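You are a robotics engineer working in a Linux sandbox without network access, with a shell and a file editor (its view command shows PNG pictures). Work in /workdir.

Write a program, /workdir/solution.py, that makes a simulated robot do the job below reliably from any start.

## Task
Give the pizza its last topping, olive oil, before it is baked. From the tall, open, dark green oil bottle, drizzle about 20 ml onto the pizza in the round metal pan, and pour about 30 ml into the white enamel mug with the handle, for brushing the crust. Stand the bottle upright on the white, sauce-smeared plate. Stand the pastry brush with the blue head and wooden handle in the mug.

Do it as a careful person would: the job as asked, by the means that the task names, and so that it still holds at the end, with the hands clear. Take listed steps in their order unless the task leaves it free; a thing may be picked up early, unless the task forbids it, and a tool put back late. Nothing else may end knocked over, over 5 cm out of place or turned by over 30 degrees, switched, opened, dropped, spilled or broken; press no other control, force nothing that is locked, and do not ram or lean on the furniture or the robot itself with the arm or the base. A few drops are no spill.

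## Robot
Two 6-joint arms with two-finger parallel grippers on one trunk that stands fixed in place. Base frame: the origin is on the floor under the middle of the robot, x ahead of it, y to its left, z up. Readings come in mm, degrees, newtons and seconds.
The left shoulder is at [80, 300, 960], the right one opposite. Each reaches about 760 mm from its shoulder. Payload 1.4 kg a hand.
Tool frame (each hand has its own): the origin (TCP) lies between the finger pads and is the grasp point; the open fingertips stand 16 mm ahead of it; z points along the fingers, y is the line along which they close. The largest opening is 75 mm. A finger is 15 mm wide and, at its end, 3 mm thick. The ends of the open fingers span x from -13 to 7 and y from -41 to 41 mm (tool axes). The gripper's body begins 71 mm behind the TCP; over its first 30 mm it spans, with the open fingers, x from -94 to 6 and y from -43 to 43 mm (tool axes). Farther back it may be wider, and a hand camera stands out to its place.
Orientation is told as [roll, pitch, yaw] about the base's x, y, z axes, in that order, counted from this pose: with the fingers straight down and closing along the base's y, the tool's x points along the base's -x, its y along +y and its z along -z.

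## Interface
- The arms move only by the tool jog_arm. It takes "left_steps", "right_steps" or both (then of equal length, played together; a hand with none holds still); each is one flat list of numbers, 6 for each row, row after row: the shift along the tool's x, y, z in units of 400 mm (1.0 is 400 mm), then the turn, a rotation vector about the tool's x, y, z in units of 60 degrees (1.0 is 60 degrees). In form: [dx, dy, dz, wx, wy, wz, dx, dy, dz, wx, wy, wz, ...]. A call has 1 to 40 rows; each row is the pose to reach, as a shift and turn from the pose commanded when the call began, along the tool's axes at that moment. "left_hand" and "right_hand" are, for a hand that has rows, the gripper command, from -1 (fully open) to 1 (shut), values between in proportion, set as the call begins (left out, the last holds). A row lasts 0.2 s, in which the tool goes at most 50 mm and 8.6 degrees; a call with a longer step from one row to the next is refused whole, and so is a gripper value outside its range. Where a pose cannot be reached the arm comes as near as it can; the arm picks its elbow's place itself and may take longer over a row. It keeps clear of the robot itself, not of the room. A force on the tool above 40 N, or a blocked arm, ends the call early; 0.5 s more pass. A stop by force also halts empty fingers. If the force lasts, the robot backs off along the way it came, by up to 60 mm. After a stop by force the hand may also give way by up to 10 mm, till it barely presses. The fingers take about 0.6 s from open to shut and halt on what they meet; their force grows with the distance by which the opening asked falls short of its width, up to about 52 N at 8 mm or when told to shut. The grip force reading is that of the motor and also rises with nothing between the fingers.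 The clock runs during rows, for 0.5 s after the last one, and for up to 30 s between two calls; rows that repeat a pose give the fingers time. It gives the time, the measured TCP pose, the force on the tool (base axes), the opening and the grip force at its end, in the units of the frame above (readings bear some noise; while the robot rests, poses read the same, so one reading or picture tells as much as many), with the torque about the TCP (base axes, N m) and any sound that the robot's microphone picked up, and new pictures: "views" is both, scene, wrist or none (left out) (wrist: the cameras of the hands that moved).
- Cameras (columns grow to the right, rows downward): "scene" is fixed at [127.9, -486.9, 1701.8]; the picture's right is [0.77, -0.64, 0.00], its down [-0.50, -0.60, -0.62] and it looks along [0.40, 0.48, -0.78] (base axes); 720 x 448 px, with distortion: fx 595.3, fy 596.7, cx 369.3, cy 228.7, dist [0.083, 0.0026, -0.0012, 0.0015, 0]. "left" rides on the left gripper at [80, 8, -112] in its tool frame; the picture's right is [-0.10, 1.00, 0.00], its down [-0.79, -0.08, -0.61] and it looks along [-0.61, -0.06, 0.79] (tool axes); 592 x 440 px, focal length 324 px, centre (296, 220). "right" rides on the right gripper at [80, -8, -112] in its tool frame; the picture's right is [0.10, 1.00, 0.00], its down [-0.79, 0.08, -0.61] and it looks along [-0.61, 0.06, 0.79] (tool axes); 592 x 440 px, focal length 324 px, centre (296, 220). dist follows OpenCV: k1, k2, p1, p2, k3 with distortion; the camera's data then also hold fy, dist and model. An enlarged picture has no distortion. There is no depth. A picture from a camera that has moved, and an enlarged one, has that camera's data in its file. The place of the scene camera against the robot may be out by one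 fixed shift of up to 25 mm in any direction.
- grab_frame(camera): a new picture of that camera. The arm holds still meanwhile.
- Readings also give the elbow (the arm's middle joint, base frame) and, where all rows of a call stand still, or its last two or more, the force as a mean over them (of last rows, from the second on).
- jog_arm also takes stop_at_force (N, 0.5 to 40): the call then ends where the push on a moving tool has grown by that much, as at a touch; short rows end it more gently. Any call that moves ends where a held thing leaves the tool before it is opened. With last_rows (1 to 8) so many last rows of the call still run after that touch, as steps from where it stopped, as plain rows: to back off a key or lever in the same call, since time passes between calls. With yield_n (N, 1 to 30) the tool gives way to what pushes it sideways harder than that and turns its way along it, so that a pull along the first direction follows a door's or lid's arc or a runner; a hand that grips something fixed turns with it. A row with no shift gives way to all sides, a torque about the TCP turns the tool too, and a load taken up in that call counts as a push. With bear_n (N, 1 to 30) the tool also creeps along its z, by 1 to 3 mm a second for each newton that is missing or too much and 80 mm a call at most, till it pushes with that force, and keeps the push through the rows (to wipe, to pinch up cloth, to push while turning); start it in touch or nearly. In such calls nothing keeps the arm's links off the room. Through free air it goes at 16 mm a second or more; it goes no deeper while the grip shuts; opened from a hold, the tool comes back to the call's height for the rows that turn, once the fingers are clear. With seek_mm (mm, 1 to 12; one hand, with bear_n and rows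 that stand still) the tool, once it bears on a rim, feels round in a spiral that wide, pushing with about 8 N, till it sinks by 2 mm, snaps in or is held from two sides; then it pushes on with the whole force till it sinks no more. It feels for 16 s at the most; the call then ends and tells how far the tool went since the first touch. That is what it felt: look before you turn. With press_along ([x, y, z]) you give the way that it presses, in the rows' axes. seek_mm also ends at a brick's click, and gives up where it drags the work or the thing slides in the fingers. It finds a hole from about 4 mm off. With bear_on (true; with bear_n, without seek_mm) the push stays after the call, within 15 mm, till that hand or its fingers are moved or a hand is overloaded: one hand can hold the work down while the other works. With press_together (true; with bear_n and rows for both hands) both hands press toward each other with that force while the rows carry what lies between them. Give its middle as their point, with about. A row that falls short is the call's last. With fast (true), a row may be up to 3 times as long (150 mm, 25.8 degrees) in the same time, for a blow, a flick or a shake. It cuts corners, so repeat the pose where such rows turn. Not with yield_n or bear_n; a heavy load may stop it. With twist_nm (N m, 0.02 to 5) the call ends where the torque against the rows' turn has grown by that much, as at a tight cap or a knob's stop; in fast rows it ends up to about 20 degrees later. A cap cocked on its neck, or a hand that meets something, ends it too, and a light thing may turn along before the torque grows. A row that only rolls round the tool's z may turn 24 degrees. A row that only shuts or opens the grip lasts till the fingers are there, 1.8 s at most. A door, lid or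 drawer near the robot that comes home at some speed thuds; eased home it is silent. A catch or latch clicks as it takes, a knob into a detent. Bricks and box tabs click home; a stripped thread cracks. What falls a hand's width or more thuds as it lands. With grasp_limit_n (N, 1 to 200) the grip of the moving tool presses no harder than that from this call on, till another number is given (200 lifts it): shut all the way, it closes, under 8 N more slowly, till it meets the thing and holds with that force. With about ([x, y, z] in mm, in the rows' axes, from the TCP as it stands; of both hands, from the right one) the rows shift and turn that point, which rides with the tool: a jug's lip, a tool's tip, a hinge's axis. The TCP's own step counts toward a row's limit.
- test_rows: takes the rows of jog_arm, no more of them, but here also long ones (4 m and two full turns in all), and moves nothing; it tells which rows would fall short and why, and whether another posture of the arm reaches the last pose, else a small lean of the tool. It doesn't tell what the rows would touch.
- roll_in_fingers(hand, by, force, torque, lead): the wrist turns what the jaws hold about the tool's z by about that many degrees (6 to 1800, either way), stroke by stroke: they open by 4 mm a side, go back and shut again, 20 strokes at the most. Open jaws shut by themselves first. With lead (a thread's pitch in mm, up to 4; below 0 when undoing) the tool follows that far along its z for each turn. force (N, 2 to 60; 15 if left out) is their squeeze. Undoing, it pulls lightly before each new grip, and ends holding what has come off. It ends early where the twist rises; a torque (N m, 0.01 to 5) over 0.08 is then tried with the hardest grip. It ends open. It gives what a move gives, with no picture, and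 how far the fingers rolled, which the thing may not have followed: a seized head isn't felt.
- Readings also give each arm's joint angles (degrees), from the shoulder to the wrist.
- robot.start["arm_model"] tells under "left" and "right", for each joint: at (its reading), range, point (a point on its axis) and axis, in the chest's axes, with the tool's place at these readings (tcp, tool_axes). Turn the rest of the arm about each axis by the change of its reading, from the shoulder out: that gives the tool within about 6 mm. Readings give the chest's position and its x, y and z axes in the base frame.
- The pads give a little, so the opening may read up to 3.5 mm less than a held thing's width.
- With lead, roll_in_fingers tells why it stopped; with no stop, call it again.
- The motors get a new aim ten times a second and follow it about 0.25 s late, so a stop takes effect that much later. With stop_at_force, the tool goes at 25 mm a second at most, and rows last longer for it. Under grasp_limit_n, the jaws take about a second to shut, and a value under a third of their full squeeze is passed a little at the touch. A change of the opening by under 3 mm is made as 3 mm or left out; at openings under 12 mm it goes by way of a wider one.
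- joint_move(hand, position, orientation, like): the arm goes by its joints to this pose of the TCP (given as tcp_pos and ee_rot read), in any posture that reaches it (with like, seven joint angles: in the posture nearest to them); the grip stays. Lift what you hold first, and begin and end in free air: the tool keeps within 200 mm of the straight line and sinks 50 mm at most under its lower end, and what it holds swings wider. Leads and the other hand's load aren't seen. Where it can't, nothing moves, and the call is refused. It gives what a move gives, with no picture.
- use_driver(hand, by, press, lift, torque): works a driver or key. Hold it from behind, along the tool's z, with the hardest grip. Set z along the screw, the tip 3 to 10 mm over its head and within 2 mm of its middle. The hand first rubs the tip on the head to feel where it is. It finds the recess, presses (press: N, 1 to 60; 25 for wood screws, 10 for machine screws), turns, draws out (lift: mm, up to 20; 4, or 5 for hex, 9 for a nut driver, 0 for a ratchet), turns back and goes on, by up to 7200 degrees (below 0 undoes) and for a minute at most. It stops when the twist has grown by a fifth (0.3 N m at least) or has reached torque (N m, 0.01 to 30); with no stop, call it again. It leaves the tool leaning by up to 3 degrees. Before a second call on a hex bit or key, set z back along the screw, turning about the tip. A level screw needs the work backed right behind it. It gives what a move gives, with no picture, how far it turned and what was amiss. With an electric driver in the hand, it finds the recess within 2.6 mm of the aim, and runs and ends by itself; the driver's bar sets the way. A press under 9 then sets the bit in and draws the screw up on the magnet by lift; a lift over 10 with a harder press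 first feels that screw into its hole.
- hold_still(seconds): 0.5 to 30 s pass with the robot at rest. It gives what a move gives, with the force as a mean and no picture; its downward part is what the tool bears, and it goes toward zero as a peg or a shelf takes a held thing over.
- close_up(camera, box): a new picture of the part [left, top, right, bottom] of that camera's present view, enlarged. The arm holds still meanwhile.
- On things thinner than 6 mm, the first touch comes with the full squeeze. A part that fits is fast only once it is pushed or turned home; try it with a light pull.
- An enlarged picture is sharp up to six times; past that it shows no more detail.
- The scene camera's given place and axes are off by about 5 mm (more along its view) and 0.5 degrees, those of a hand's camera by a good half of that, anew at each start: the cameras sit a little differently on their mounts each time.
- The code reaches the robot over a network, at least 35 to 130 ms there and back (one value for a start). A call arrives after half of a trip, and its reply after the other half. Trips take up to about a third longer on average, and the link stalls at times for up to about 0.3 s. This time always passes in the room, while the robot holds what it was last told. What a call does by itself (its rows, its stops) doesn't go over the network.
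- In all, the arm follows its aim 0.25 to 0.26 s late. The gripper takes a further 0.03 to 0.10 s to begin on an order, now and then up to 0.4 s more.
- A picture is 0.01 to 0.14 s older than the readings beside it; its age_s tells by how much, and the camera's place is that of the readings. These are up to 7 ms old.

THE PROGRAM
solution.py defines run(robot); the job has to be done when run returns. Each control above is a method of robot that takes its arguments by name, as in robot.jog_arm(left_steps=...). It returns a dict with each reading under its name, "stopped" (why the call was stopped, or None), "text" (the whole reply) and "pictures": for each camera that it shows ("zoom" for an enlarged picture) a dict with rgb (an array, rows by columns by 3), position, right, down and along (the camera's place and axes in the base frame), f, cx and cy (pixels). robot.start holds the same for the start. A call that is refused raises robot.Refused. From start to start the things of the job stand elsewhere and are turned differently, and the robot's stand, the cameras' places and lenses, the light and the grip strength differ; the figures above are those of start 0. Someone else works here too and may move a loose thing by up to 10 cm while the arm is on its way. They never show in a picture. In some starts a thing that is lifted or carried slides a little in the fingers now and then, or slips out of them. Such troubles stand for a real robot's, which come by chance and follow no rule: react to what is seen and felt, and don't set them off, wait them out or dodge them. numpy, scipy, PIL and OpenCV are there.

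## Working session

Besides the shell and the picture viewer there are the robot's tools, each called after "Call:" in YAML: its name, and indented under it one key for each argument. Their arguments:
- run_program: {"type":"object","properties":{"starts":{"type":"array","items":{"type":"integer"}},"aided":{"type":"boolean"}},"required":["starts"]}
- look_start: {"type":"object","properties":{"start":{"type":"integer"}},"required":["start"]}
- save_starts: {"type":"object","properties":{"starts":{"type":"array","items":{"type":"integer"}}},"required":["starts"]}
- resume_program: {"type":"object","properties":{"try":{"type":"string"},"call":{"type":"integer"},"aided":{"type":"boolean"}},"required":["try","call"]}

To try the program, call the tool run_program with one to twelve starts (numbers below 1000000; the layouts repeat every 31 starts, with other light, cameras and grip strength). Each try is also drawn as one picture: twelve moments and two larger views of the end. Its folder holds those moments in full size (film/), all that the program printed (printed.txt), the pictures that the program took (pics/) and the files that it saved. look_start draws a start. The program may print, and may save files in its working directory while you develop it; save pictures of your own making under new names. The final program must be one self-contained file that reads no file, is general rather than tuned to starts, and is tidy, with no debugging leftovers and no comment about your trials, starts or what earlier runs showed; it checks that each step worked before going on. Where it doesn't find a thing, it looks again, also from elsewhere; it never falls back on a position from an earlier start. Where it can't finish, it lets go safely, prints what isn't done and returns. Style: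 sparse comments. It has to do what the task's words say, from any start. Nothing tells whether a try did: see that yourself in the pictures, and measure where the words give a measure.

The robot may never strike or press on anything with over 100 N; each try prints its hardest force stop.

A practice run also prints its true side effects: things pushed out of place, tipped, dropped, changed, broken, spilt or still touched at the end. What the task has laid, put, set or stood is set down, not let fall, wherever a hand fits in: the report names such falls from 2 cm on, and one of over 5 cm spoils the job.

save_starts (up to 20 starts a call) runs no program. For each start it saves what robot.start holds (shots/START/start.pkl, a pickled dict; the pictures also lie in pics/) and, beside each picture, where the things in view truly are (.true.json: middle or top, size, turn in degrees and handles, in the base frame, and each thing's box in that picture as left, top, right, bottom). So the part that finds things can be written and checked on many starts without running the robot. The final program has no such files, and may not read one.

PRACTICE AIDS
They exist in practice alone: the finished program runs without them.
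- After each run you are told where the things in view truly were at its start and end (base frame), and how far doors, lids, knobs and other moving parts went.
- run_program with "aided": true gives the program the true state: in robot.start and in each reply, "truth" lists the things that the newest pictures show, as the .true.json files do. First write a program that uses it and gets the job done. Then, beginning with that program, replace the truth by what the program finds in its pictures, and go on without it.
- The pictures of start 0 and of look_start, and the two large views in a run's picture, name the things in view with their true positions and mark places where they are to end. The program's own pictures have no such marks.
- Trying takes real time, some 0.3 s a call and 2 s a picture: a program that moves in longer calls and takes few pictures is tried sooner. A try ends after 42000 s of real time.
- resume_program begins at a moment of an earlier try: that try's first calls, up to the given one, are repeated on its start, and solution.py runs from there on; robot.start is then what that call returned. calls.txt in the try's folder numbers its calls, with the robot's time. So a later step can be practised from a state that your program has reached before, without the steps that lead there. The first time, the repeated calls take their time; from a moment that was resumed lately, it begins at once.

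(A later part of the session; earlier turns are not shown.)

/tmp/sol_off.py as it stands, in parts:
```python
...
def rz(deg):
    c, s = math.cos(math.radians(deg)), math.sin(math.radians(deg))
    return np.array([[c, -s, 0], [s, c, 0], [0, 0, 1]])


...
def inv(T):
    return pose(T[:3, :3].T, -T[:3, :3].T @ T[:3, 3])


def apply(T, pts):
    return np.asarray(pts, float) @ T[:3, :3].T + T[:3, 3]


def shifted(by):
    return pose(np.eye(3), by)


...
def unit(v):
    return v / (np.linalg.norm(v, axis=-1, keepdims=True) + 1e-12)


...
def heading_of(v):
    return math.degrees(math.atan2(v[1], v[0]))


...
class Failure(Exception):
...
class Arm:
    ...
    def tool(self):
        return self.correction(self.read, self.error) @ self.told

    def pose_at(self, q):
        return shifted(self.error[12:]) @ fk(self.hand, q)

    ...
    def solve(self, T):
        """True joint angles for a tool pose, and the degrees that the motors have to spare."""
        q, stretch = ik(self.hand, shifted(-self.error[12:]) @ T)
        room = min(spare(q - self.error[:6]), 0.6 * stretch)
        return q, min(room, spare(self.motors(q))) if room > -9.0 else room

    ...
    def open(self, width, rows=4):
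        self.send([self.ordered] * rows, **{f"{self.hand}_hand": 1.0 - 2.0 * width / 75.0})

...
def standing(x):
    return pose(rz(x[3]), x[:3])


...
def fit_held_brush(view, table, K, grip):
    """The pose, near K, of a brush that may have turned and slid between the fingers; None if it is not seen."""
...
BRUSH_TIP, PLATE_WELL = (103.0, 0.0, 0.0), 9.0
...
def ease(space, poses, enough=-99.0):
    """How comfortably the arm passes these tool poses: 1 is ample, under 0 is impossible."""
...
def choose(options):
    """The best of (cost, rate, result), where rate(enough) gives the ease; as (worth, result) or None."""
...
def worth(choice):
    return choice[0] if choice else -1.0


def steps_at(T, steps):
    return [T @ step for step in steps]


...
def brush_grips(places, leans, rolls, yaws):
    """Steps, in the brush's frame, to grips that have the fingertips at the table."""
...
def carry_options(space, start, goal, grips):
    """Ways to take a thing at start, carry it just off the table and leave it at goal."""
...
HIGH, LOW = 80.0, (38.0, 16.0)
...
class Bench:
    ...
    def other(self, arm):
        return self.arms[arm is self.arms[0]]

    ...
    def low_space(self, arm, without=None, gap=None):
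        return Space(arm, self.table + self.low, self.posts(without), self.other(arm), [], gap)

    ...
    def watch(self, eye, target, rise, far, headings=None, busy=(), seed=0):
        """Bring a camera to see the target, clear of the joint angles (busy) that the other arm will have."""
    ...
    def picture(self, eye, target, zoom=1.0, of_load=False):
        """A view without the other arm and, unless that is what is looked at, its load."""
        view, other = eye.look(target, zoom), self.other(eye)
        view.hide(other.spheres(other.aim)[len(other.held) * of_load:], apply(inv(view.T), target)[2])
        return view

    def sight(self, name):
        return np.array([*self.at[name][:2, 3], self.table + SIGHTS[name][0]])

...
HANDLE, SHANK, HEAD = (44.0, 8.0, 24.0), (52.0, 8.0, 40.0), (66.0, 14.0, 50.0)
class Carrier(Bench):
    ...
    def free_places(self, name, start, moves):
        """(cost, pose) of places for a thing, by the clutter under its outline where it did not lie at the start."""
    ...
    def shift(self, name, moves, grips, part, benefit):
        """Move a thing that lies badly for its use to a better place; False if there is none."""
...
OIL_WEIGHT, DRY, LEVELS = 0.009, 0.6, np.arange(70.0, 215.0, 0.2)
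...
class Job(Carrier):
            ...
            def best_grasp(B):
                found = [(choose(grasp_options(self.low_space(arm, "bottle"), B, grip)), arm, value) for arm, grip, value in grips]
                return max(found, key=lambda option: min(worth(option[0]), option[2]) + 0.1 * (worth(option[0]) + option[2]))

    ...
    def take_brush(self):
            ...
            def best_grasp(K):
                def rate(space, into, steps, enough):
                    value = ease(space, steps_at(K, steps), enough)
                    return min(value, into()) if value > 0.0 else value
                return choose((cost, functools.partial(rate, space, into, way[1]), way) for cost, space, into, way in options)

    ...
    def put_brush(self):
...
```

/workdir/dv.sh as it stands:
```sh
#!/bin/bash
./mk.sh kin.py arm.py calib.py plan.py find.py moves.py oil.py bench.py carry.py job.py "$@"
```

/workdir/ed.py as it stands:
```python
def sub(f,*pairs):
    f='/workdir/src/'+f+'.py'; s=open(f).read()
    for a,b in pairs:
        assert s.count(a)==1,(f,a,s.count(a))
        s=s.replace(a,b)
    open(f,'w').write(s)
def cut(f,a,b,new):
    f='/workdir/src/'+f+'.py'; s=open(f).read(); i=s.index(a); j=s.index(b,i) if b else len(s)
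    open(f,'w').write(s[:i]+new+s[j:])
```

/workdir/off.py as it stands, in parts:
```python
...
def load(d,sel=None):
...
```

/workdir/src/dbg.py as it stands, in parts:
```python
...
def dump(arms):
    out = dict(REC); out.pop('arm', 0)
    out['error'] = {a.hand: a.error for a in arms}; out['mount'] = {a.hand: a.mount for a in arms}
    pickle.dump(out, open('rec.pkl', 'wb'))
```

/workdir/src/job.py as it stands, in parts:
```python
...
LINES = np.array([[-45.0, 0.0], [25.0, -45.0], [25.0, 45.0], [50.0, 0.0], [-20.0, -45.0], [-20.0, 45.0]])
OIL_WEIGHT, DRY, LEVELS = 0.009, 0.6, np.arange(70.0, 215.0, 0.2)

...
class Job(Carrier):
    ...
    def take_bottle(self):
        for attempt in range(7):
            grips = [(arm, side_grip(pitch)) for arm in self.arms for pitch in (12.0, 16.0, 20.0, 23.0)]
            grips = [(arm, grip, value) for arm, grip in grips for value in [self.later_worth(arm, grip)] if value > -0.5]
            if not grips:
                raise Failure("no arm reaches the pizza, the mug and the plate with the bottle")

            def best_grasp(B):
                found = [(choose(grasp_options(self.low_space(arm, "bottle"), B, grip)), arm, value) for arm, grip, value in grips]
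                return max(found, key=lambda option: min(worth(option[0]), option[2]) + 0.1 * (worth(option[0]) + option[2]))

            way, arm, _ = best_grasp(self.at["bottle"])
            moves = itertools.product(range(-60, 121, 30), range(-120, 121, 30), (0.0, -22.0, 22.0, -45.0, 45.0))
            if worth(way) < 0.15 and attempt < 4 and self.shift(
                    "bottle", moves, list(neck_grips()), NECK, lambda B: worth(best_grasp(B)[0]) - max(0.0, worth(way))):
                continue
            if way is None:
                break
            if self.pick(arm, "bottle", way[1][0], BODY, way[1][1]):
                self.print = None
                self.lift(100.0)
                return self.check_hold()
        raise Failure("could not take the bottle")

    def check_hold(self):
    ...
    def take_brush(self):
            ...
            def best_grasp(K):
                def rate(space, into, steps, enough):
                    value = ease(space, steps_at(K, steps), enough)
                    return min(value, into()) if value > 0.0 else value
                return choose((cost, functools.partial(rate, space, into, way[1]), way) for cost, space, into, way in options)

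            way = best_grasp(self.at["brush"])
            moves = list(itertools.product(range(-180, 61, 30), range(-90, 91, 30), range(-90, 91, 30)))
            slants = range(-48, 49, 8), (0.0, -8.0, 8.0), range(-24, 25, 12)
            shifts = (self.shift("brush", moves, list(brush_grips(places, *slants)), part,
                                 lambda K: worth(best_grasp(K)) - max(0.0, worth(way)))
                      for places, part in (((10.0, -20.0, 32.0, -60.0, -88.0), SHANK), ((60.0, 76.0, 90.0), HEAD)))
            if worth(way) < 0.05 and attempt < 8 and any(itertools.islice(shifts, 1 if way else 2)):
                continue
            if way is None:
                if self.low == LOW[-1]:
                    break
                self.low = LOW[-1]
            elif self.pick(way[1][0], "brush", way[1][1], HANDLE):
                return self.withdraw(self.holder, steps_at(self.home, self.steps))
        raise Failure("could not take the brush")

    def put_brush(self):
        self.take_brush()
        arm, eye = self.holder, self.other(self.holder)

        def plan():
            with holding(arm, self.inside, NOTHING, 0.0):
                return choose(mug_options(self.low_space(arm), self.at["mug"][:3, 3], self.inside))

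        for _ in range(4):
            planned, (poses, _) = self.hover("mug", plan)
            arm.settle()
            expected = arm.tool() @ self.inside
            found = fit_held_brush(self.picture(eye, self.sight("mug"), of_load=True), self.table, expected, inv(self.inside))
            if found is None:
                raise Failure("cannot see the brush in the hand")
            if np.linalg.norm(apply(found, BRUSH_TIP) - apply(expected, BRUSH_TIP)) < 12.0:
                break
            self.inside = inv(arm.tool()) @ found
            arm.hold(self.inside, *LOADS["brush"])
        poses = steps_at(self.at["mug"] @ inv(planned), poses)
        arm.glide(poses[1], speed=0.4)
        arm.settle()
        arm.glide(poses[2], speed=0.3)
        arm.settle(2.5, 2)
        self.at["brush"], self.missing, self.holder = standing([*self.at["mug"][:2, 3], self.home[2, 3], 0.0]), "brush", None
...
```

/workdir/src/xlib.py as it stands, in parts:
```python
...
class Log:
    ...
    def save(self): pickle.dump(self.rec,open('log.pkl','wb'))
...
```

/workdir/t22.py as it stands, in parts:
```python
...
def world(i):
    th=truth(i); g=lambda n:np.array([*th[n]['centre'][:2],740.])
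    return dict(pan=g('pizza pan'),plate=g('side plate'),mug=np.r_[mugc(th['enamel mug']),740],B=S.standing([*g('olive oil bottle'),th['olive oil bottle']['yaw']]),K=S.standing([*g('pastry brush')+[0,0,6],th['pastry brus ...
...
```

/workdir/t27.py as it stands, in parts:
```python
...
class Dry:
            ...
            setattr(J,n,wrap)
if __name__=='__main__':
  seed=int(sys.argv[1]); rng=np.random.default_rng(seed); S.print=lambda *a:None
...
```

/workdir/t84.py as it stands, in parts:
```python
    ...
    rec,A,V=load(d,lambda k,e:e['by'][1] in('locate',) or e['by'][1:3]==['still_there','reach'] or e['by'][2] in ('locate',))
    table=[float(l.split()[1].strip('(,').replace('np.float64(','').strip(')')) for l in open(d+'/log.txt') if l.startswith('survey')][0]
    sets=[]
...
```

```bash
cd /workdir; sed -n 127,151p src/kin.py; sed -n 70,90p t27.py; nproc; cat > t50.py <<'E'
from t27 import *
import itertools
errs=[pickle.load(open(f,'rb'))['error'] for f in glob.glob('runs/02[2-4]*/rec.pkl') if 'start81' not in f]
pickle.dump(errs,open('errs.pkl','wb'))
w=world(14); w['K']=S.standing([673,294,746,29]); print({k:(v if v.ndim==1 else v[:3,3]) for k,v in w.items()})
w['B']=S.standing([725,-299,749,90])
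for e in [None]+errs[:4]:
    D=Dry(14,w,e); J=D.J; a=J.arms[0]; K=w['K']
    for low in (38,16):
        J.low=low
        for gap in (52,44,36,30,26):
            sp=J.low_space(a,'brush',gap)
            r=[(S.ease(sp,S.steps_at(K,st)),p,l,ro,y) for p,l,ro,y in itertools.product((10,-20,32,-60,-88,60,76,90),range(-56,57,8),(0,-8,8,-16,16),range(-24,25,12)) for c,st in S.brush_grips([p],[l],[ro],[y])]
            r.sort(reverse=True); print(low,gap,sum(x[0]>0 for x in r),[(round(x[0],2),)+x[1:] for x in r[:3] if x[0]>0])
    print()
E
timeout 500 python t50.py 2>&1 | sed 's/np.float64//g'
```

```text
def balls(hand, q, gap=75.0):
    """Spheres (x, y, z, r) that cover the arm; the first six are the fingers."""
    T, (shoulder, elbow, wrist, middle) = chain(hand, q)
    g, side = gap / 2, -8.0 * SIDE[hand]
    tool = np.array([[-3, g + 2, 8, 9], [-3, -g - 2, 8, 9], [-12, g + 8, -22, 17], [-12, -g - 8, -22, 17],
                     [-20, g + 14, -56, 26], [-20, -g - 14, -56, 26], [-72, g + 14, -76, 22], [-72, -g - 14, -76, 22],
                     [-70, 20, -94, 26], [-70, -20, -94, 26], [-18, 20, -94, 26], [-18, -20, -94, 26],
                     [-44, 0, -130, 40], [-44, 0, -170, 42], [30, side, -120, 14], [55, side, -117, 14],
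                     [86, side, -120, 24]], float)
    up = np.cross(middle - wrist, rz(SIDE[hand] * q[0])[:, 1]) / WRIST
    links = [[*(middle + 50 * up), 42], [*(wrist + 40 * up + 0.5 * (middle - wrist)), 40], [*wrist, 48]]
    links += [[*(elbow + k * (wrist - elbow)), 52] for k in (0.75, 0.5, 0.25, 0.0)]
    links += [[*(shoulder + k * (elbow - shoulder)), 45] for k in (0.25, 0.5, 0.75)]
    return np.vstack([np.c_[apply(T, tool[:, :3]), tool[:, 3]], links])


def levers(hand, q, point):
    """How far the point (base frame) rises for a turn of each joint, in m per radian."""
    s = SIDE[hand]
    T, (shoulder, elbow, wrist, middle) = chain(hand, q)
    across = rz(s * q[0])[:, 1]
    up = np.cross(middle - wrist, across) / WRIST
    axes = np.array([s * UP, across, across, across, -s * up, s * T[:3, 2]])
    on = np.array([shoulder, shoulder, elbow, wrist, middle, middle])
    return np.cross(axes, point - on)[:, 2] / 1000.0
    D=Dry(i,w,errs[rng.integers(len(errs))] if seed else None); t=time.time(); D.slide=float(os.environ.get('SL',0))
    try:
        D.J.dose('pan'); D.J.dose('mug'); D.J.put_bottle(); D.J.put_brush(); D.J.rest(); r='ok'
    except S.Failure as e: r='FAIL '+str(e)
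    print(i,r,*D.ev,'gap %.0f sim %.0f cpu %.0f'%(D.gap[0],D.t,time.time()-t),flush=True)
2
{'pan': array([691.,  57., 740.]), 'plate': array([ 718., -299.,  740.]), 'mug': array([393.7, -60.3, 740. ]), 'B': array([ 510., -302.,  740.]), 'K': array([673., 294., 746.])}
38 52 31 [(0.58, -20, -16, -16, 24), ((0.44), -20, -24, -16, 24), ((0.33), -20, -24, -16, 12)]
38 44 43 [(0.58, -20, -16, -16, 24), ((0.54), -20, -24, -16, 24), ((0.45), -20, -24, -16, 12)]
38 36 66 [((0.64), -20, -24, -16, 24), (0.58, -20, -16, -16, 24), ((0.57), -20, -24, -16, 12)]
38 30 83 [((0.72), -20, -24, -16, 24), ((0.67), -20, -24, -16, 12), ((0.63), -20, -24, -16, 0)]
38 26 95 [((0.73), -20, -24, -16, 12), ((0.72), -20, -24, -16, 24), ((0.7), -20, -24, -16, 0)]
16 52 54 [((0.65), 10, -32, -16, 0), (0.65, 10, -32, -16, -24), ((0.64), 10, -32, -16, -12)]
16 44 72 [((0.78), 10, -32, -16, 0), ((0.78), 10, -32, -16, -12), (0.65, 10, -32, -16, -24)]
16 36 102 [((0.92), 10, -32, -16, -12), ((0.91), 10, -32, -16, 0), ((0.68), 10, -32, -8, -12)]
16 30 126 [((1.04), 10, -32, -16, -12), ((1.02), 10, -32, -16, 0), (0.74, 10, -32, -8, -12)]
16 26 140 [((1.08), 10, -32, -16, -12), ((1.08), 10, -32, -16, 0), (0.74, 10, -32, -8, -12)]

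38 52 38 [(0.73, 10, -24, -16, 12), ((0.66), 10, -24, -16, 24), ((0.61), -20, -16, -16, 24)]
38 44 51 [(0.73, 10, -24, -16, 12), ((0.71), -20, -16, -16, 24), ((0.66), 10, -24, -16, 24)]
38 36 77 [((0.8), -20, -16, -16, 24), (0.73, 10, -24, -16, 12), (0.7, -20, -16, -16, 12)]
38 30 96 [((0.88), -20, -16, -16, 24), (0.73, 10, -24, -16, 12), ((0.72), -20, -24, -16, 24)]
38 26 109 [((0.93), -20, -16, -16, 24), ((0.73), -20, -24, -16, 12), (0.73, 10, -24, -16, 12)]
16 52 69 [(0.97, 32, -32, -16, 0), (0.73, 10, -24, -16, 12), ((0.67), 10, -32, -16, -24)]
16 44 89 [(0.97, 32, -32, -16, 0), ((0.81), 10, -32, -16, -24), ((0.78), 10, -32, -16, 0)]
16 36 122 [(0.97, 32, -32, -16, 0), ((0.96), 10, -32, -16, -24), ((0.92), 10, -32, -16, -12)]
16 30 149 [((1.08), 10, -32, -16, -24), ((1.04), 10, -32, -16, -12), ((1.02), 10, -32, -16, 0)]
16 26 164 [((1.08), 10, -32, -16, -12), ((1.08), 10, -32, -16, -24), ((1.08), 10, -32, -16, 0)]

38 52 31 [(0.49, -20, -16, -16, 24), ((0.44), -20, -24, -16, 24), ((0.33), -20, -24, -16, 12)]
38 44 43 [((0.54), -20, -24, -16, 24), (0.49, -20, -16, -16, 24), ((0.45), -20, -24, -16, 12)]
38 36 65 [((0.64), -20, -24, -16, 24), ((0.57), -20, -24, -16, 12), ((0.53), -20, -24, -16, 0)]
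38 30 82 [((0.72), -20, -24, -16, 24), ((0.67), -20, -24, -16, 12), ((0.63), -20, -24, -16, 0)]
38 26 94 [((0.73), -20, -24, -16, 12), ((0.72), -20, -24, -16, 24), ((0.7), -20, -24, -16, 0)]
16 52 53 [((0.65), 10, -32, -16, 0), ((0.64), 10, -32, -16, -12), (0.56, 10, -32, -16, -24)]
16 44 71 [((0.78), 10, -32, -16, 0), ((0.78), 10, -32, -16, -12), (0.56, 10, -32, -16, -24)]
16 36 100 [((0.92), 10, -32, -16, -12), ((0.91), 10, -32, -16, 0), (0.66, 10, -32, -8, -12)]
16 30 124 [((1.04), 10, -32, -16, -12), ((1.02), 10, -32, -16, 0), ((0.72), -20, -24, -16, 24)]
16 26 138 [((1.08), 10, -32, -16, -12), ((1.08), 10, -32, -16, 0), ((0.73), -20, -24, -16, 12)]

38 52 31 [(0.54, -20, -16, -16, 24), ((0.44), -20, -24, -16, 24), ((0.33), -20, -24, -16, 12)]
38 44 43 [((0.54), -20, -24, -16, 24), (0.54, -20, -16, -16, 24), ((0.45), -20, -24, -16, 12)]
38 36 65 [((0.64), -20, -24, -16, 24), ((0.57), -20, -24, -16, 12), (0.54, -20, -16, -16, 24)]
38 30 82 [((0.72), -20, -24, -16, 24), ((0.67), -20, -24, -16, 12), ((0.63), -20, -24, -16, 0)]
38 26 94 [((0.73), -20, -24, -16, 12), ((0.72), -20, -24, -16, 24), ((0.7), -20, -24, -16, 0)]
16 52 54 [((0.65), 10, -32, -16, 0), ((0.64), 10, -32, -16, -12), (0.6, 10, -32, -16, -24)]
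16 44 72 [((0.78), 10, -32, -16, 0), ((0.78), 10, -32, -16, -12), (0.6, 10, -32, -16, -24)]
16 36 101 [((0.92), 10, -32, -16, -12), ((0.91), 10, -32, -16, 0), ((0.68), 10, -32, -8, -12)]
16 30 125 [((1.04), 10, -32, -16, -12), ((1.02), 10, -32, -16, 0), ((0.72), -20, -24, -16, 24)]
16 26 139 [((1.08), 10, -32, -16, -12), ((1.08), 10, -32, -16, 0), ((0.73), -20, -24, -16, 12)]

38 52 29 [((0.44), -20, -24, -16, 24), (0.38, -20, -16, -16, 24), ((0.33), -20, -24, -16, 12)]
38 44 40 [((0.54), -20, -24, -16, 24), ((0.45), -20, -24, -16, 12), ((0.39), -20, -24, -16, 0)]
38 36 61 [((0.64), -20, -24, -16, 24), ((0.57), -20, -24, -16, 12), ((0.53), -20, -24, -16, 0)]
38 30 78 [((0.72), -20, -24, -16, 24), ((0.67), -20, -24, -16, 12), ((0.63), -20, -24, -16, 0)]
38 26 89 [((0.73), -20, -24, -16, 12), ((0.72), -20, -24, -16, 24), ((0.7), -20, -24, -16, 0)]
16 52 51 [((0.65), 10, -32, -16, 0), ((0.64), 10, -32, -16, -12), ((0.52), 10, -32, -16, 12)]
16 44 68 [((0.78), 10, -32, -16, 0), ((0.78), 10, -32, -16, -12), ((0.54), -20, -24, -16, 24)]
16 36 96 [((0.92), 10, -32, -16, -12), ((0.91), 10, -32, -16, 0), ((0.64), -20, -24, -16, 24)]
16 30 120 [((1.02), 10, -32, -16, 0), (0.98, 10, -32, -16, -12), ((0.72), -20, -24, -16, 24)]
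16 26 133 [((1.08), 10, -32, -16, 0), (0.98, 10, -32, -16, -12), ((0.73), -20, -24, -16, 12)]
```

```bash
cd /workdir; ls runs/027_start169/pics | tail -8; sed -n 232,252p runs/027_start169/calls.txt | tr '\n' ';'; python - <<'E'
from PIL import Image
import glob
fs=sorted(glob.glob('runs/027_start169/pics/*.png'))[-4:]
o=Image.new('RGB',(1184,880))
for i,f in enumerate(fs): o.paste(Image.open(f).resize((592,440)),(592*(i%2),440*(i//2)))
o.save('/tmp/b169.png'); print(fs)
E
```

```text
265_left.json
265_left.png
268_left.json
268_left.png
270_left.json
270_left.png
274_left.json
274_left.png
232 667.2 s jog_arm;233 668.5 s jog_arm;234 669.9 s jog_arm;235 671.2 s jog_arm;236 675.2 s jog_arm;237 680.7 s jog_arm;238 682.1 s jog_arm;239 683.4 s jog_arm;240 684.8 s jog_arm;241 690.1 s jog_arm;242 691.5 s jog_arm;243 692.9 s jog_arm;244 694.2 s jog_arm;245 699.6 s jog_arm;246 700.9 s jog_arm;247 702.3 s jog_arm;248 703.6 s jog_arm;249 709.0 s jog_arm;250 710.4 s jog_arm;251 711.7 s jog_arm;252 713.1 s jog_arm;['runs/027_start169/pics/265_left.png', 'runs/027_start169/pics/268_left.png', 'runs/027_start169/pics/270_left.png', 'runs/027_start169/pics/274_left.png']
```

View /tmp/b169.png

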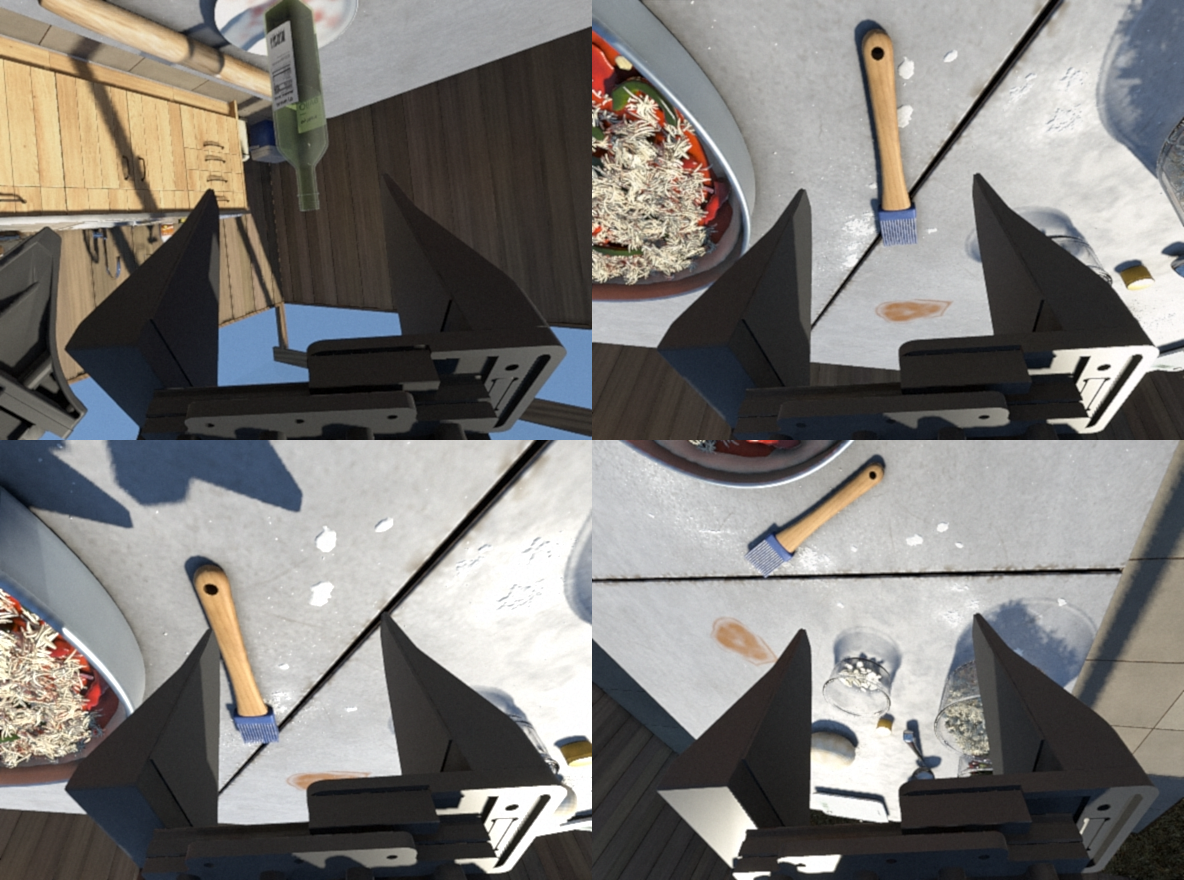

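```bash
cd /workdir; cat > t51.py <<'E'
from t27 import *
errs=pickle.load(open('errs.pkl','rb')); S.print=lambda *a:None
def case(n):
    rng=np.random.default_rng(1000+n); i=n%31
    if n<0:
        w=world(14); w['K']=S.standing([673+rng.normal(0,5),294+rng.normal(0,5),746,29+rng.normal(0,2)]); return 14,w,errs[rng.integers(len(errs))]
    w=world(i); K0=w['K']
    while True:
        d=S.rz(rng.uniform(0,360))[:,0]*rng.uniform(60,100); K=S.shifted(d)@K0
        P=S.apply(K,np.array([[u,0,0] for u in range(-105,106,15)],float))[:,:2]
        if all(np.linalg.norm(P-w[o][:2],axis=1).min()>r+18 for o,r in (('pan',181),('mug',50),('plate',100))) and (i==26 or P[:,0].min()>w['pan'][0]-370): break
    w['K']=S.shifted([*rng.normal(0,4,2),0])@K
    return i,w,errs[rng.integers(len(errs))]
if __name__=='__main__':
  for n in eval(sys.argv[1]):
    i,w,e=case(n); w['B']=S.standing([*w['plate'][:2],749,0]); D=Dry(i,w,e); t=time.time()
    try: D.J.put_brush(); r='ok'
    except S.Failure as x: r='FAIL '+str(x)
    P=S.apply(w['K'],np.array([[u,0,0] for u in range(-105,106,15)],float))[:,:2]
    print(n,i,r,w['K'][:2,3].round(),round(S.heading_of(w['K'][:,0])),'rim %.0f'%(np.linalg.norm(P-w['pan'][:2],axis=1).min()-181),*D.ev,'cpu %.0f'%(time.time()-t),flush=True)
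E
export OMP_NUM_THREADS=1 OPENBLAS_NUM_THREADS=1
(timeout 280 python t51.py "[-1,-2,-3,-4]+list(range(0,186,2))" > m0a.txt 2>&1 & timeout 280 python t51.py "range(1,186,2)" > m0b.txt 2>&1; wait); cat m0a.txt m0b.txt | wc -l; grep -h "FAIL\|Error" m0a.txt m0b.txt | cut -c1-170; grep -c shift m0a.txt m0b.txt; head -4 m0a.txt
```

```text
64
-2 14 FAIL could not take the brush [678. 291.] 31 rim 28 shift brush:False [0. 0.] 0 shift brush:False [0. 0.] 0 shift brush:False [0. 0.] 0 shift brush:False [0. 0.] 0 
m0a.txt:16
m0b.txt:16
-1 14 ok [677. 292.] 25 rim 38 shift brush:False [0. 0.] 0 l11p59 cpu 3
-2 14 FAIL could not take the brush [678. 291.] 31 rim 28 shift brush:False [0. 0.] 0 shift brush:False [0. 0.] 0 shift brush:False [0. 0.] 0 shift brush:False [0. 0.] 0 cpu 6
-3 14 ok [672. 298.] 27 rim 43 shift brush:False [0. 0.] 0 l12p72 cpu 5
-4 14 ok [678. 297.] 30 rim 34 shift brush:False [0. 0.] 0 l11p59 cpu 2
```

```bash
cd /workdir; cp -r src src_bak027; python - <<'E'
from ed import sub
sub('job',
 ('''            slants = range(-48, 49, 8), (0.0, -8.0, 8.0), range(-24, 25, 12)
            shifts = (self.shift("brush", moves, list(brush_grips(places, *slants)), part,
                                 lambda K: worth(best_grasp(K)) - max(0.0, worth(way)))
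                      for places, part in (((10.0, -20.0, 32.0, -60.0, -88.0), SHANK), ((60.0, 76.0, 90.0), HEAD)))
            if worth(way) < 0.05 and attempt < 8 and any(itertools.islice(shifts, 1 if way else 2)):
''','''            shifts = (self.shift("brush", moves, list(brush_grips(places, range(-48, 49, 8), rolls, range(-24, 25, 12))), part,
                                 lambda K: worth(best_grasp(K)) - max(0.0, worth(way)))
                      for part, places, rolls in BRUSH_SHIFTS[:1 if way else 2 + LOW.index(self.low)])
            if worth(way) < 0.05 and attempt < 8 and any(shifts):
'''),
 ('''        raise Failure("could not take the brush")
''','''        self.missing = "brush"
        raise Failure("could not take the brush")
'''),
 ('''        raise Failure("could not take the bottle")
''','''        self.missing = "bottle"
        raise Failure("could not take the bottle")
'''),
 ('''OIL_WEIGHT, DRY''','''# Grips by which to shift the brush, the surest first: the part, places along the brush, and sideways leans of the hand.
BRUSH_SHIFTS = ((SHANK, (10.0, -20.0, 32.0, -60.0, -88.0), (0.0, -8.0, 8.0)), (HEAD, (60.0, 76.0, 90.0), (0.0, -8.0, 8.0)),
                (SHANK, (10.0, -20.0, 32.0, -60.0), (-13.0, 13.0, -18.0, 18.0, -23.0, 23.0)))
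OIL_WEIGHT, DRY'''))
E
./dv.sh; export OMP_NUM_THREADS=1 OPENBLAS_NUM_THREADS=1
(timeout 200 python t51.py "range(-2,-18,-2)" > m1a.txt 2>&1 & timeout 200 python t51.py "range(-5,-21,-2)" > m1b.txt 2>&1; wait); cat m1a.txt m1b.txt | sed 's/shift brush:False \[0. 0.\] 0/x/g' | cut -c1-150; grep -n "def fit_held_brush" -A22 src/find.py; grep -n "def brush_score" -A32 src/find.py; ls runs/025_start112/pics | tail -30 | grep png | tr '\n' ' ';  ls runs/026_start127/pics | tail -30 | grep png | tr '\n' ' '
```

```text
1923 ../solution.py
-2 14 FAIL could not take the brush [678. 291.] 31 rim 28 x x x x x cpu 17
-4 14 ok [678. 297.] 30 rim 34 x l11p59 cpu 2
-6 14 ok [671. 290.] 28 rim 34 x x x x l12p51 shift brush:True [-30.  30.] 0 l12p72 cpu 19
-8 14 FAIL could not take the brush [673. 292.] 29 rim 33 x x x x x cpu 20
-10 14 FAIL could not take the brush [682. 292.] 29 rim 29 x x x x x cpu 17
-12 14 FAIL could not take the brush [688. 289.] 30 rim 21 x x x x x cpu 12
-14 14 ok [679. 296.] 28 rim 35 x l11p59 cpu 1
-16 14 ok [671. 296.] 26 rim 43 x l12p72 cpu 4
-5 14 ok [679. 299.] 28 rim 38 x l11p59 cpu 4
-7 14 ok [679. 294.] 29 rim 31 x l11p59 cpu 2
-9 14 ok [680. 295.] 30 rim 30 x l11p59 cpu 3
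-11 14 ok [677. 294.] 29 rim 33 x l11p59 cpu 3
-13 14 FAIL could not take the brush [683. 288.] 29 rim 25 x x x x x cpu 14
-15 14 ok [662. 294.] 29 rim 41 x l11p59 cpu 4
-17 14 FAIL could not take the brush [673. 283.] 29 rim 25 x x x x x cpu 12
-19 14 ok [678. 299.] 30 rim 35 x l11p59 cpu 4
327:def fit_held_brush(view, table, K, grip):
328-    """The pose, near K, of a brush that may have turned and slid between the fingers; None if it is not seen."""
329-    moved = lambda x: K @ grip @ pose(ry(x[0]), np.zeros(3)) @ inv(grip) @ shifted(x[1:])
330-    score = lambda x: brush_score(view, table, moved(x), table) - abs(x) @ [0.008, 0.006, 0.008, 0.008]
331-    starts = np.array(list(itertools.product(range(-40, 41, 4), range(-32, 33, 8), (-4, 0, 4), [0])), float)
332-    start = max(starts, key=score)
333-    step, value = climb(lambda x: score(start + x), [2.0, 4.0, 3.0, 3.0], 3)
334-    return moved(start + step) if value > 0.2 else None
335-
336-
337-def clutter_map(views, middle, half):
338-    """A function that gives 0 for places on the bare table and up to 1 elsewhere."""
339-    xy, layers = grid(middle, half, 5.0), []
340-    for view in views:
341-        log, free = spread(view, cv2.GaussianBlur(view.log, (0, 0), 1.0), xy, middle[2])
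342-        near = np.linalg.norm(xy - view.T[:2, 3], axis=2) < 2.5 * (view.T[2, 3] - middle[2])
343-        seen = near & (cv2.erode(free, np.ones((3, 3))) > 0.99)
344-        if seen.sum() > 500:
345-            odd = log - np.median(log[seen & (log.min(2) >= np.median(log.min(2)[seen]))], axis=0)
346-            edges = np.linalg.norm(cv2.morphologyEx(log, cv2.MORPH_GRADIENT, np.ones((3, 3))), axis=2)
347-            layers.append(np.where(seen, np.minimum(1.0, edges + np.ptp(odd, axis=2) + 0.15 * abs(odd.mean(2))), np.nan))
348-    bare = 1.0 - np.ma.median(np.ma.masked_invalid(layers), axis=0).filled(1.0).astype(np.float32)
349-    return lambda points: 1.0 - sample(bare, (points[..., :2] - xy[0, 0]) / 5.0)
317:def brush_score(view, table, K, lowest):
318-    """How well wood and blue show, above the lowest height, where a raised brush at the pose K would have them."""
319-    if "brush" not in view.fields:
320-        view.fields["brush"] = brush_tints(view, table) * view.free[..., None]
321-    u, v = np.meshgrid(np.arange(-112.0, 114.0, 3.0), np.arange(-30.0, 31.0, 2.0))
322-    side = unit(np.cross(K[:3, 0], K[:3, 3] - view.T[:3, 3]))
323-    points = K[:3, 3] + u[..., None] * K[:3, 0] + v[..., None] * side * (0.5 + 0.5 * abs(side @ K[:3, 1]))
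324-    return (sample(view.fields["brush"], view.project(points)) * np.dstack(brush_masks(u, v)))[points[..., 2] > lowest].sum()
325-
326-
327-def fit_held_brush(view, table, K, grip):
328-    """The pose, near K, of a brush that may have turned and slid between the fingers; None if it is not seen."""
329-    moved = lambda x: K @ grip @ pose(ry(x[0]), np.zeros(3)) @ inv(grip) @ shifted(x[1:])
330-    score = lambda x: brush_score(view, table, moved(x), table) - abs(x) @ [0.008, 0.006, 0.008, 0.008]
331-    starts = np.array(list(itertools.product(range(-40, 41, 4), range(-32, 33, 8), (-4, 0, 4), [0])), float)
332-    start = max(starts, key=score)
333-    step, value = climb(lambda x: score(start + x), [2.0, 4.0, 3.0, 3.0], 3)
334-    return moved(start + step) if value > 0.2 else None
335-
336-
337-def clutter_map(views, middle, half):
338-    """A function that gives 0 for places on the bare table and up to 1 elsewhere."""
339-    xy, layers = grid(middle, half, 5.0), []
340-    for view in views:
341-        log, free = spread(view, cv2.GaussianBlur(view.log, (0, 0), 1.0), xy, middle[2])
342-        near = np.linalg.norm(xy - view.T[:2, 3], axis=2) < 2.5 * (view.T[2, 3] - middle[2])
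343-        seen = near & (cv2.erode(free, np.ones((3, 3))) > 0.99)
344-        if seen.sum() > 500:
345-            odd = log - np.median(log[seen & (log.min(2) >= np.median(log.min(2)[seen]))], axis=0)
346-            edges = np.linalg.norm(cv2.morphologyEx(log, cv2.MORPH_GRADIENT, np.ones((3, 3))), axis=2)
347-            layers.append(np.where(seen, np.minimum(1.0, edges + np.ptp(odd, axis=2) + 0.15 * abs(odd.mean(2))), np.nan))
348-    bare = 1.0 - np.ma.median(np.ma.masked_invalid(layers), axis=0).filled(1.0).astype(np.float32)
349-    return lambda points: 1.0 - sample(bare, (points[..., :2] - xy[0, 0]) / 5.0)
499_left.png 501_left.png 505_left.png 518_right.png 521_right.png 525_right.png 528_right.png 555_left.png 557_left.png 563_left.png 575_right.png 578_right.png 581_right.png 583_right.png 594_right.png 270_left.png 273_left.png 275_left.png 282_left.png 294_right.png 298_right.png 302_right.png 332_left.png 334_left.png 340_left.png 353_right.png 356_right.png 359_right.png 364_right.png 376_right.png 
```

```bash
cd /workdir; cat > t52.py <<'E'
from t51 import *
import itertools,functools
for n in (-8,-12):
    i,w,e=case(n); w['B']=S.standing([*w['plate'][:2],749,0]); D=Dry(i,w,e); J=D.J; J.low=16.; a=J.arms[0]; K=w['K']
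    moves=list(itertools.product(range(-180, 61, 30), range(-90, 91, 30), range(-90, 91, 30)))
    places=list(J.free_places('brush',K,moves)); print(n,'places',len(places))
    for part,pl,rolls in S.BRUSH_SHIFTS:
        sp=J.low_space(a,'brush',part[0])
        us=[(c,st) for c,st in S.brush_grips(pl,range(-48,49,8),rolls,range(-24,25,12)) if S.ease(sp,S.steps_at(K,st))>0]
        ok=[g for c,g in sorted(places,key=lambda p:p[0])[:60] if us and S.choose(S.carry_options(sp,K,g,us))]
        print(' usable',len(us),'carry ok',len(ok),[((g-K)[:2,3].round().tolist(),round(S.heading_of(g[:,0]))) for g in ok[:8]])
        if us:
            c,st=us[0]; print('  ',[round(S.ease(sp,[T]),2) for T in (K@st[0],K@st[1],K@st[2],S.shifted(20*S.UP)@K@st[2])])
    print(S.worth(None), [ (round(a.solve(K@st[-1])[1],1)) for c,st in us[:6]])
E
timeout 200 python t52.py; python - <<'E'
from PIL import Image
fs=['025_start112/pics/%d_right.png'%k for k in (518,521,525,528,581,583)]+['026_start127/pics/%d_right.png'%k for k in (294,298,302)]
o=Image.new('RGB',(1500,1113))
for i,f in enumerate(fs): o.paste(Image.open('/workdir/runs/'+f).resize((500,371)),(500*(i%3),371*(i//3)))
o.save('/tmp/hb.png')
E
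```

```text
-8 places 213
 usable 16 carry ok 44 [([0.0, 0.0], 29), ([0.0, 0.0], -1), ([-30.0, 0.0], 29), ([0.0, 30.0], 29), ([-30.0, 30.0], 29), ([30.0, 30.0], 29), ([-30.0, 0.0], -1), ([0.0, 30.0], -1)]
   [np.float64(1.95), np.float64(0.63), np.float64(0.04), np.float64(0.23)]
 usable 0 carry ok 0 []
 usable 99 carry ok 56 [([0.0, 0.0], 29), ([0.0, 0.0], -1), ([-30.0, 0.0], 29), ([0.0, 30.0], 29), ([-30.0, 30.0], 29), ([30.0, 30.0], 29), ([-30.0, 0.0], -1), ([0.0, 30.0], -1)]
   [np.float64(2.42), np.float64(0.92), np.float64(0.33), np.float64(0.74)]
-1.0 [24.5, 28.2, 28.2, 25.0, 31.2, 33.6]
-12 places 196
 usable 7 carry ok 37 [([0.0, 0.0], 30), ([0.0, 0.0], 0), ([-30.0, 0.0], 30), ([0.0, 30.0], 30), ([-30.0, 30.0], 30), ([-30.0, 0.0], 0), ([0.0, 30.0], 0), ([-60.0, 0.0], 30)]
   [np.float64(2.13), np.float64(0.63), np.float64(0.14), np.float64(0.41)]
 usable 0 carry ok 0 []
 usable 49 carry ok 49 [([0.0, 0.0], 30), ([0.0, 0.0], 0), ([-30.0, 0.0], 30), ([0.0, 30.0], 30), ([-30.0, 30.0], 30), ([30.0, 30.0], 30), ([-30.0, 0.0], 0), ([0.0, 30.0], 0)]
   [np.float64(2.3), np.float64(0.76), np.float64(0.3), np.float64(0.61)]
-1.0 [16.4, 19.6, 19.1, 17.3, 22.9, 24.8]
```

View /tmp/hb.png

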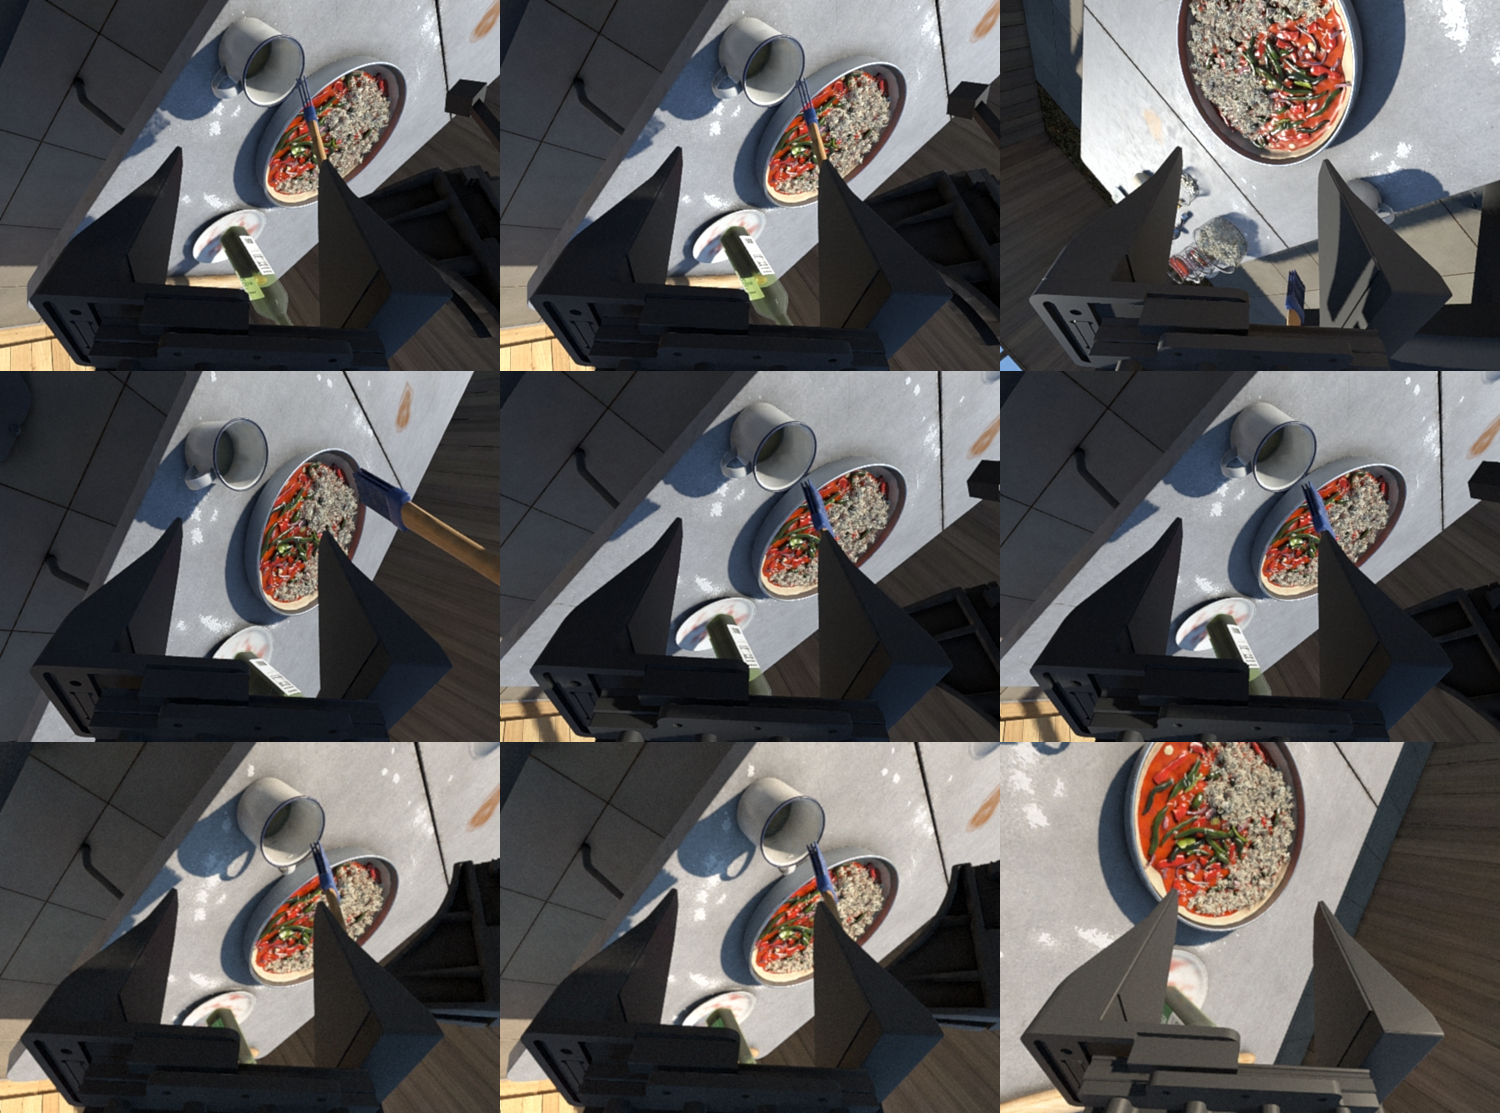

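```bash
cd /workdir; python - <<'E'
from ed import sub
sub('job',
 ('''            shifts = (self.shift("brush", moves, list(brush_grips(places, range(-48, 49, 8), rolls, range(-24, 25, 12))), part,
                                 lambda K: worth(best_grasp(K)) - max(0.0, worth(way)))
                      for part, places, rolls in BRUSH_SHIFTS[:1 if way else 2 + LOW.index(self.low)])
            if worth(way) < 0.05 and attempt < 8 and any(shifts):
''','''
            def shift(part, places, rolls, slack):
                grips = [(cost - slack, steps) for cost, steps in brush_grips(places, range(-48, 49, 8), rolls, range(-24, 25, 12))]
                return self.shift("brush", moves, grips, part, lambda K: worth(best_grasp(K)) - max(0.0, worth(way)) + slack)

            kinds = BRUSH_SHIFTS[:1 if way else 2 + LOW.index(self.low)]
            if worth(way) < 0.05 and attempt < 8 and any(shift(*kind) for kind in kinds):
'''),
 ('''# Grips by which to shift the brush, the surest first: the part, places along the brush, and sideways leans of the hand.
BRUSH_SHIFTS = ((SHANK, (10.0, -20.0, 32.0, -60.0, -88.0), (0.0, -8.0, 8.0)), (HEAD, (60.0, 76.0, 90.0), (0.0, -8.0, 8.0)),
                (SHANK, (10.0, -20.0, 32.0, -60.0), (-13.0, 13.0, -18.0, 18.0, -23.0, 23.0)))
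''','''# Ways to shift the brush, the surest first: the part, places along it, the hand's sideways leans, the discomfort allowed.
BRUSH_SHIFTS = ((SHANK, (10.0, -20.0, 32.0, -60.0, -88.0), (0.0, -8.0, 8.0), 0.0),
                (HEAD, (60.0, 76.0, 90.0), (0.0, -8.0, 8.0), 0.0),
                (SHANK, (10.0, -20.0, 32.0, -60.0), (0.0, -8.0, 8.0, -14.0, 14.0, -20.0, 20.0), 0.7))
'''),
 ('''    def put_brush(self):
        self.take_brush()
''','''    def see_brush(self, poses):
        """The held brush's pose; where the camera must move for it, it keeps clear of these tool poses."""
        arm, eye = self.holder, self.other(self.holder)
        expected, goals = arm.tool() @ self.inside, [arm.solve(T)[0] for T in poses]
        target, sides = apply(expected, [45.0, 0.0, 0.0]), [heading_of(poses[0][:, 1]) + turn for turn in (0.0, 180.0)]
        for n in range(4):
            if n == 0 or self.watch(eye, target, (10.0 + 10.0 * n, 12.0), (340.0, 50.0), (sides, 15.0 + 15.0 * n), goals, n):
                found = fit_held_brush(self.picture(eye, target, of_load=True), self.table, expected, inv(self.inside))
                if found is not None:
                    return found
        raise Failure("cannot see the brush in the hand")

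    def put_brush(self):
        self.take_brush()
'''),
 ('''            expected = arm.tool() @ self.inside
            found = fit_held_brush(self.picture(eye, self.sight("mug"), of_load=True), self.table, expected, inv(self.inside))
            if found is None:
                raise Failure("cannot see the brush in the hand")
            if np.linalg.norm(apply(found, BRUSH_TIP) - apply(expected, BRUSH_TIP)) < 12.0:
''','''            found = self.see_brush(poses)
            if np.linalg.norm(apply(found, BRUSH_TIP) - apply(arm.tool() @ self.inside, BRUSH_TIP)) < 12.0:
'''))
E
./dv.sh; export OMP_NUM_THREADS=1 OPENBLAS_NUM_THREADS=1
cat > t53.py <<'E'
from t51 import *
for n in eval(sys.argv[1]):
    i,w,e=case(n); w['K']=world(i)['K']; w['B']=S.standing([*w['plate'][:2],749,0]); D=Dry(i,w,e); J=D.J; seen=[]
    def fh(v,t,K,g):
        eye=J.other(J.holder); c=(eye.pose_at(eye.aim)@eye.mount)[:3,3]; d=c-S.apply(K,[45,0,0.])
        seen.append('%.0f/%.0f/%.0f'%(np.linalg.norm(d),np.degrees(np.arcsin(d[2]/np.linalg.norm(d))),np.degrees(np.arccos(abs(S.unit(d)@K[:3,0])))))
        return K if len(seen)>=3 else None
    S.fit_held_brush=fh
    try: J.put_brush(); r='ok'
    except S.Failure as x: r='FAIL '+str(x)
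    print(i,r,seen,*D.ev,'gap %.0f'%D.gap[0],flush=True)
E
(timeout 200 python t51.py "[-2,-6,-8,-10,-12,-13,-17]" > m1a.txt 2>&1 & timeout 200 python t53.py "[19,3,14,0,26,7,11,24,29,5,9,22]" > m1b.txt 2>&1; wait); cat m1a.txt m1b.txt | sed 's/shift brush:False \[0. 0.\] 0/x/g' | cut -c1-170
```

```text
1936 ../solution.py
-2 14 ok [678. 291.] 31 rim 28 x x x x l11p53 shift brush:True [ 0. 30.] 0 l11p59 cpu 16
-6 14 ok [671. 290.] 28 rim 34 x x x x l11p53 shift brush:True [ 0. 30.] 0 l11p59 cpu 19
-8 14 ok [673. 292.] 29 rim 33 x x x x l11p53 shift brush:True [-0. 30.] 0 l10p60 cpu 20
-10 14 ok [682. 292.] 29 rim 29 x x x x l11p53 shift brush:True [ 0. 30.] 0 l11p59 cpu 18
-12 14 ok [688. 289.] 30 rim 21 x x x x l11p53 shift brush:True [ 0. 30.] 0 l11p59 cpu 12
-13 14 ok [683. 288.] 29 rim 25 x x x x l11p53 shift brush:True [ 0. 30.] 0 l11p59 cpu 17
-17 14 ok [673. 283.] 29 rim 25 x x x x l10p49 shift brush:True [-0. 30.] 0 l11p59 cpu 11
19 ok ['274/32/55', '316/25/60', '337/31/57'] l10p74 shift brush:True [-60.  -0.] 90 l10p90 gap 41
3 ok ['323/25/75', '340/21/81', '331/32/68'] l12p72 gap 47
14 ok ['279/24/73', '334/20/77', '346/27/74'] l10p75 gap 40
0 ok ['288/35/80', '322/22/80', '350/33/72'] l11p80 gap 53
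26 ok ['289/34/58', '299/22/68', '346/32/59'] x l11p80 gap 64
7 ok ['290/24/81', '323/22/75', '347/28/72'] l10p66 shift brush:True [-90.   0.] 60 l10p90 gap 53
11 ok ['290/24/81', '323/22/75', '347/28/72'] l10p74 shift brush:True [-30.  -0.] 90 l10p90 gap 41
24 ok ['307/33/56', '301/29/55', '300/30/54'] l10p90 gap 51
29 ok ['274/29/75', '323/23/75', '339/29/68'] l10p90 gap 35
5 ok ['347/25/76', '323/22/75', '347/28/72'] l10p66 shift brush:True [-60. -30.] 30 l10p90 gap 33
9 ok ['291/37/49', '287/29/59', '311/33/58'] l10p75 gap 36
22 ok ['275/32/53', '316/29/62', '311/33/56'] l10p90 gap 48
```

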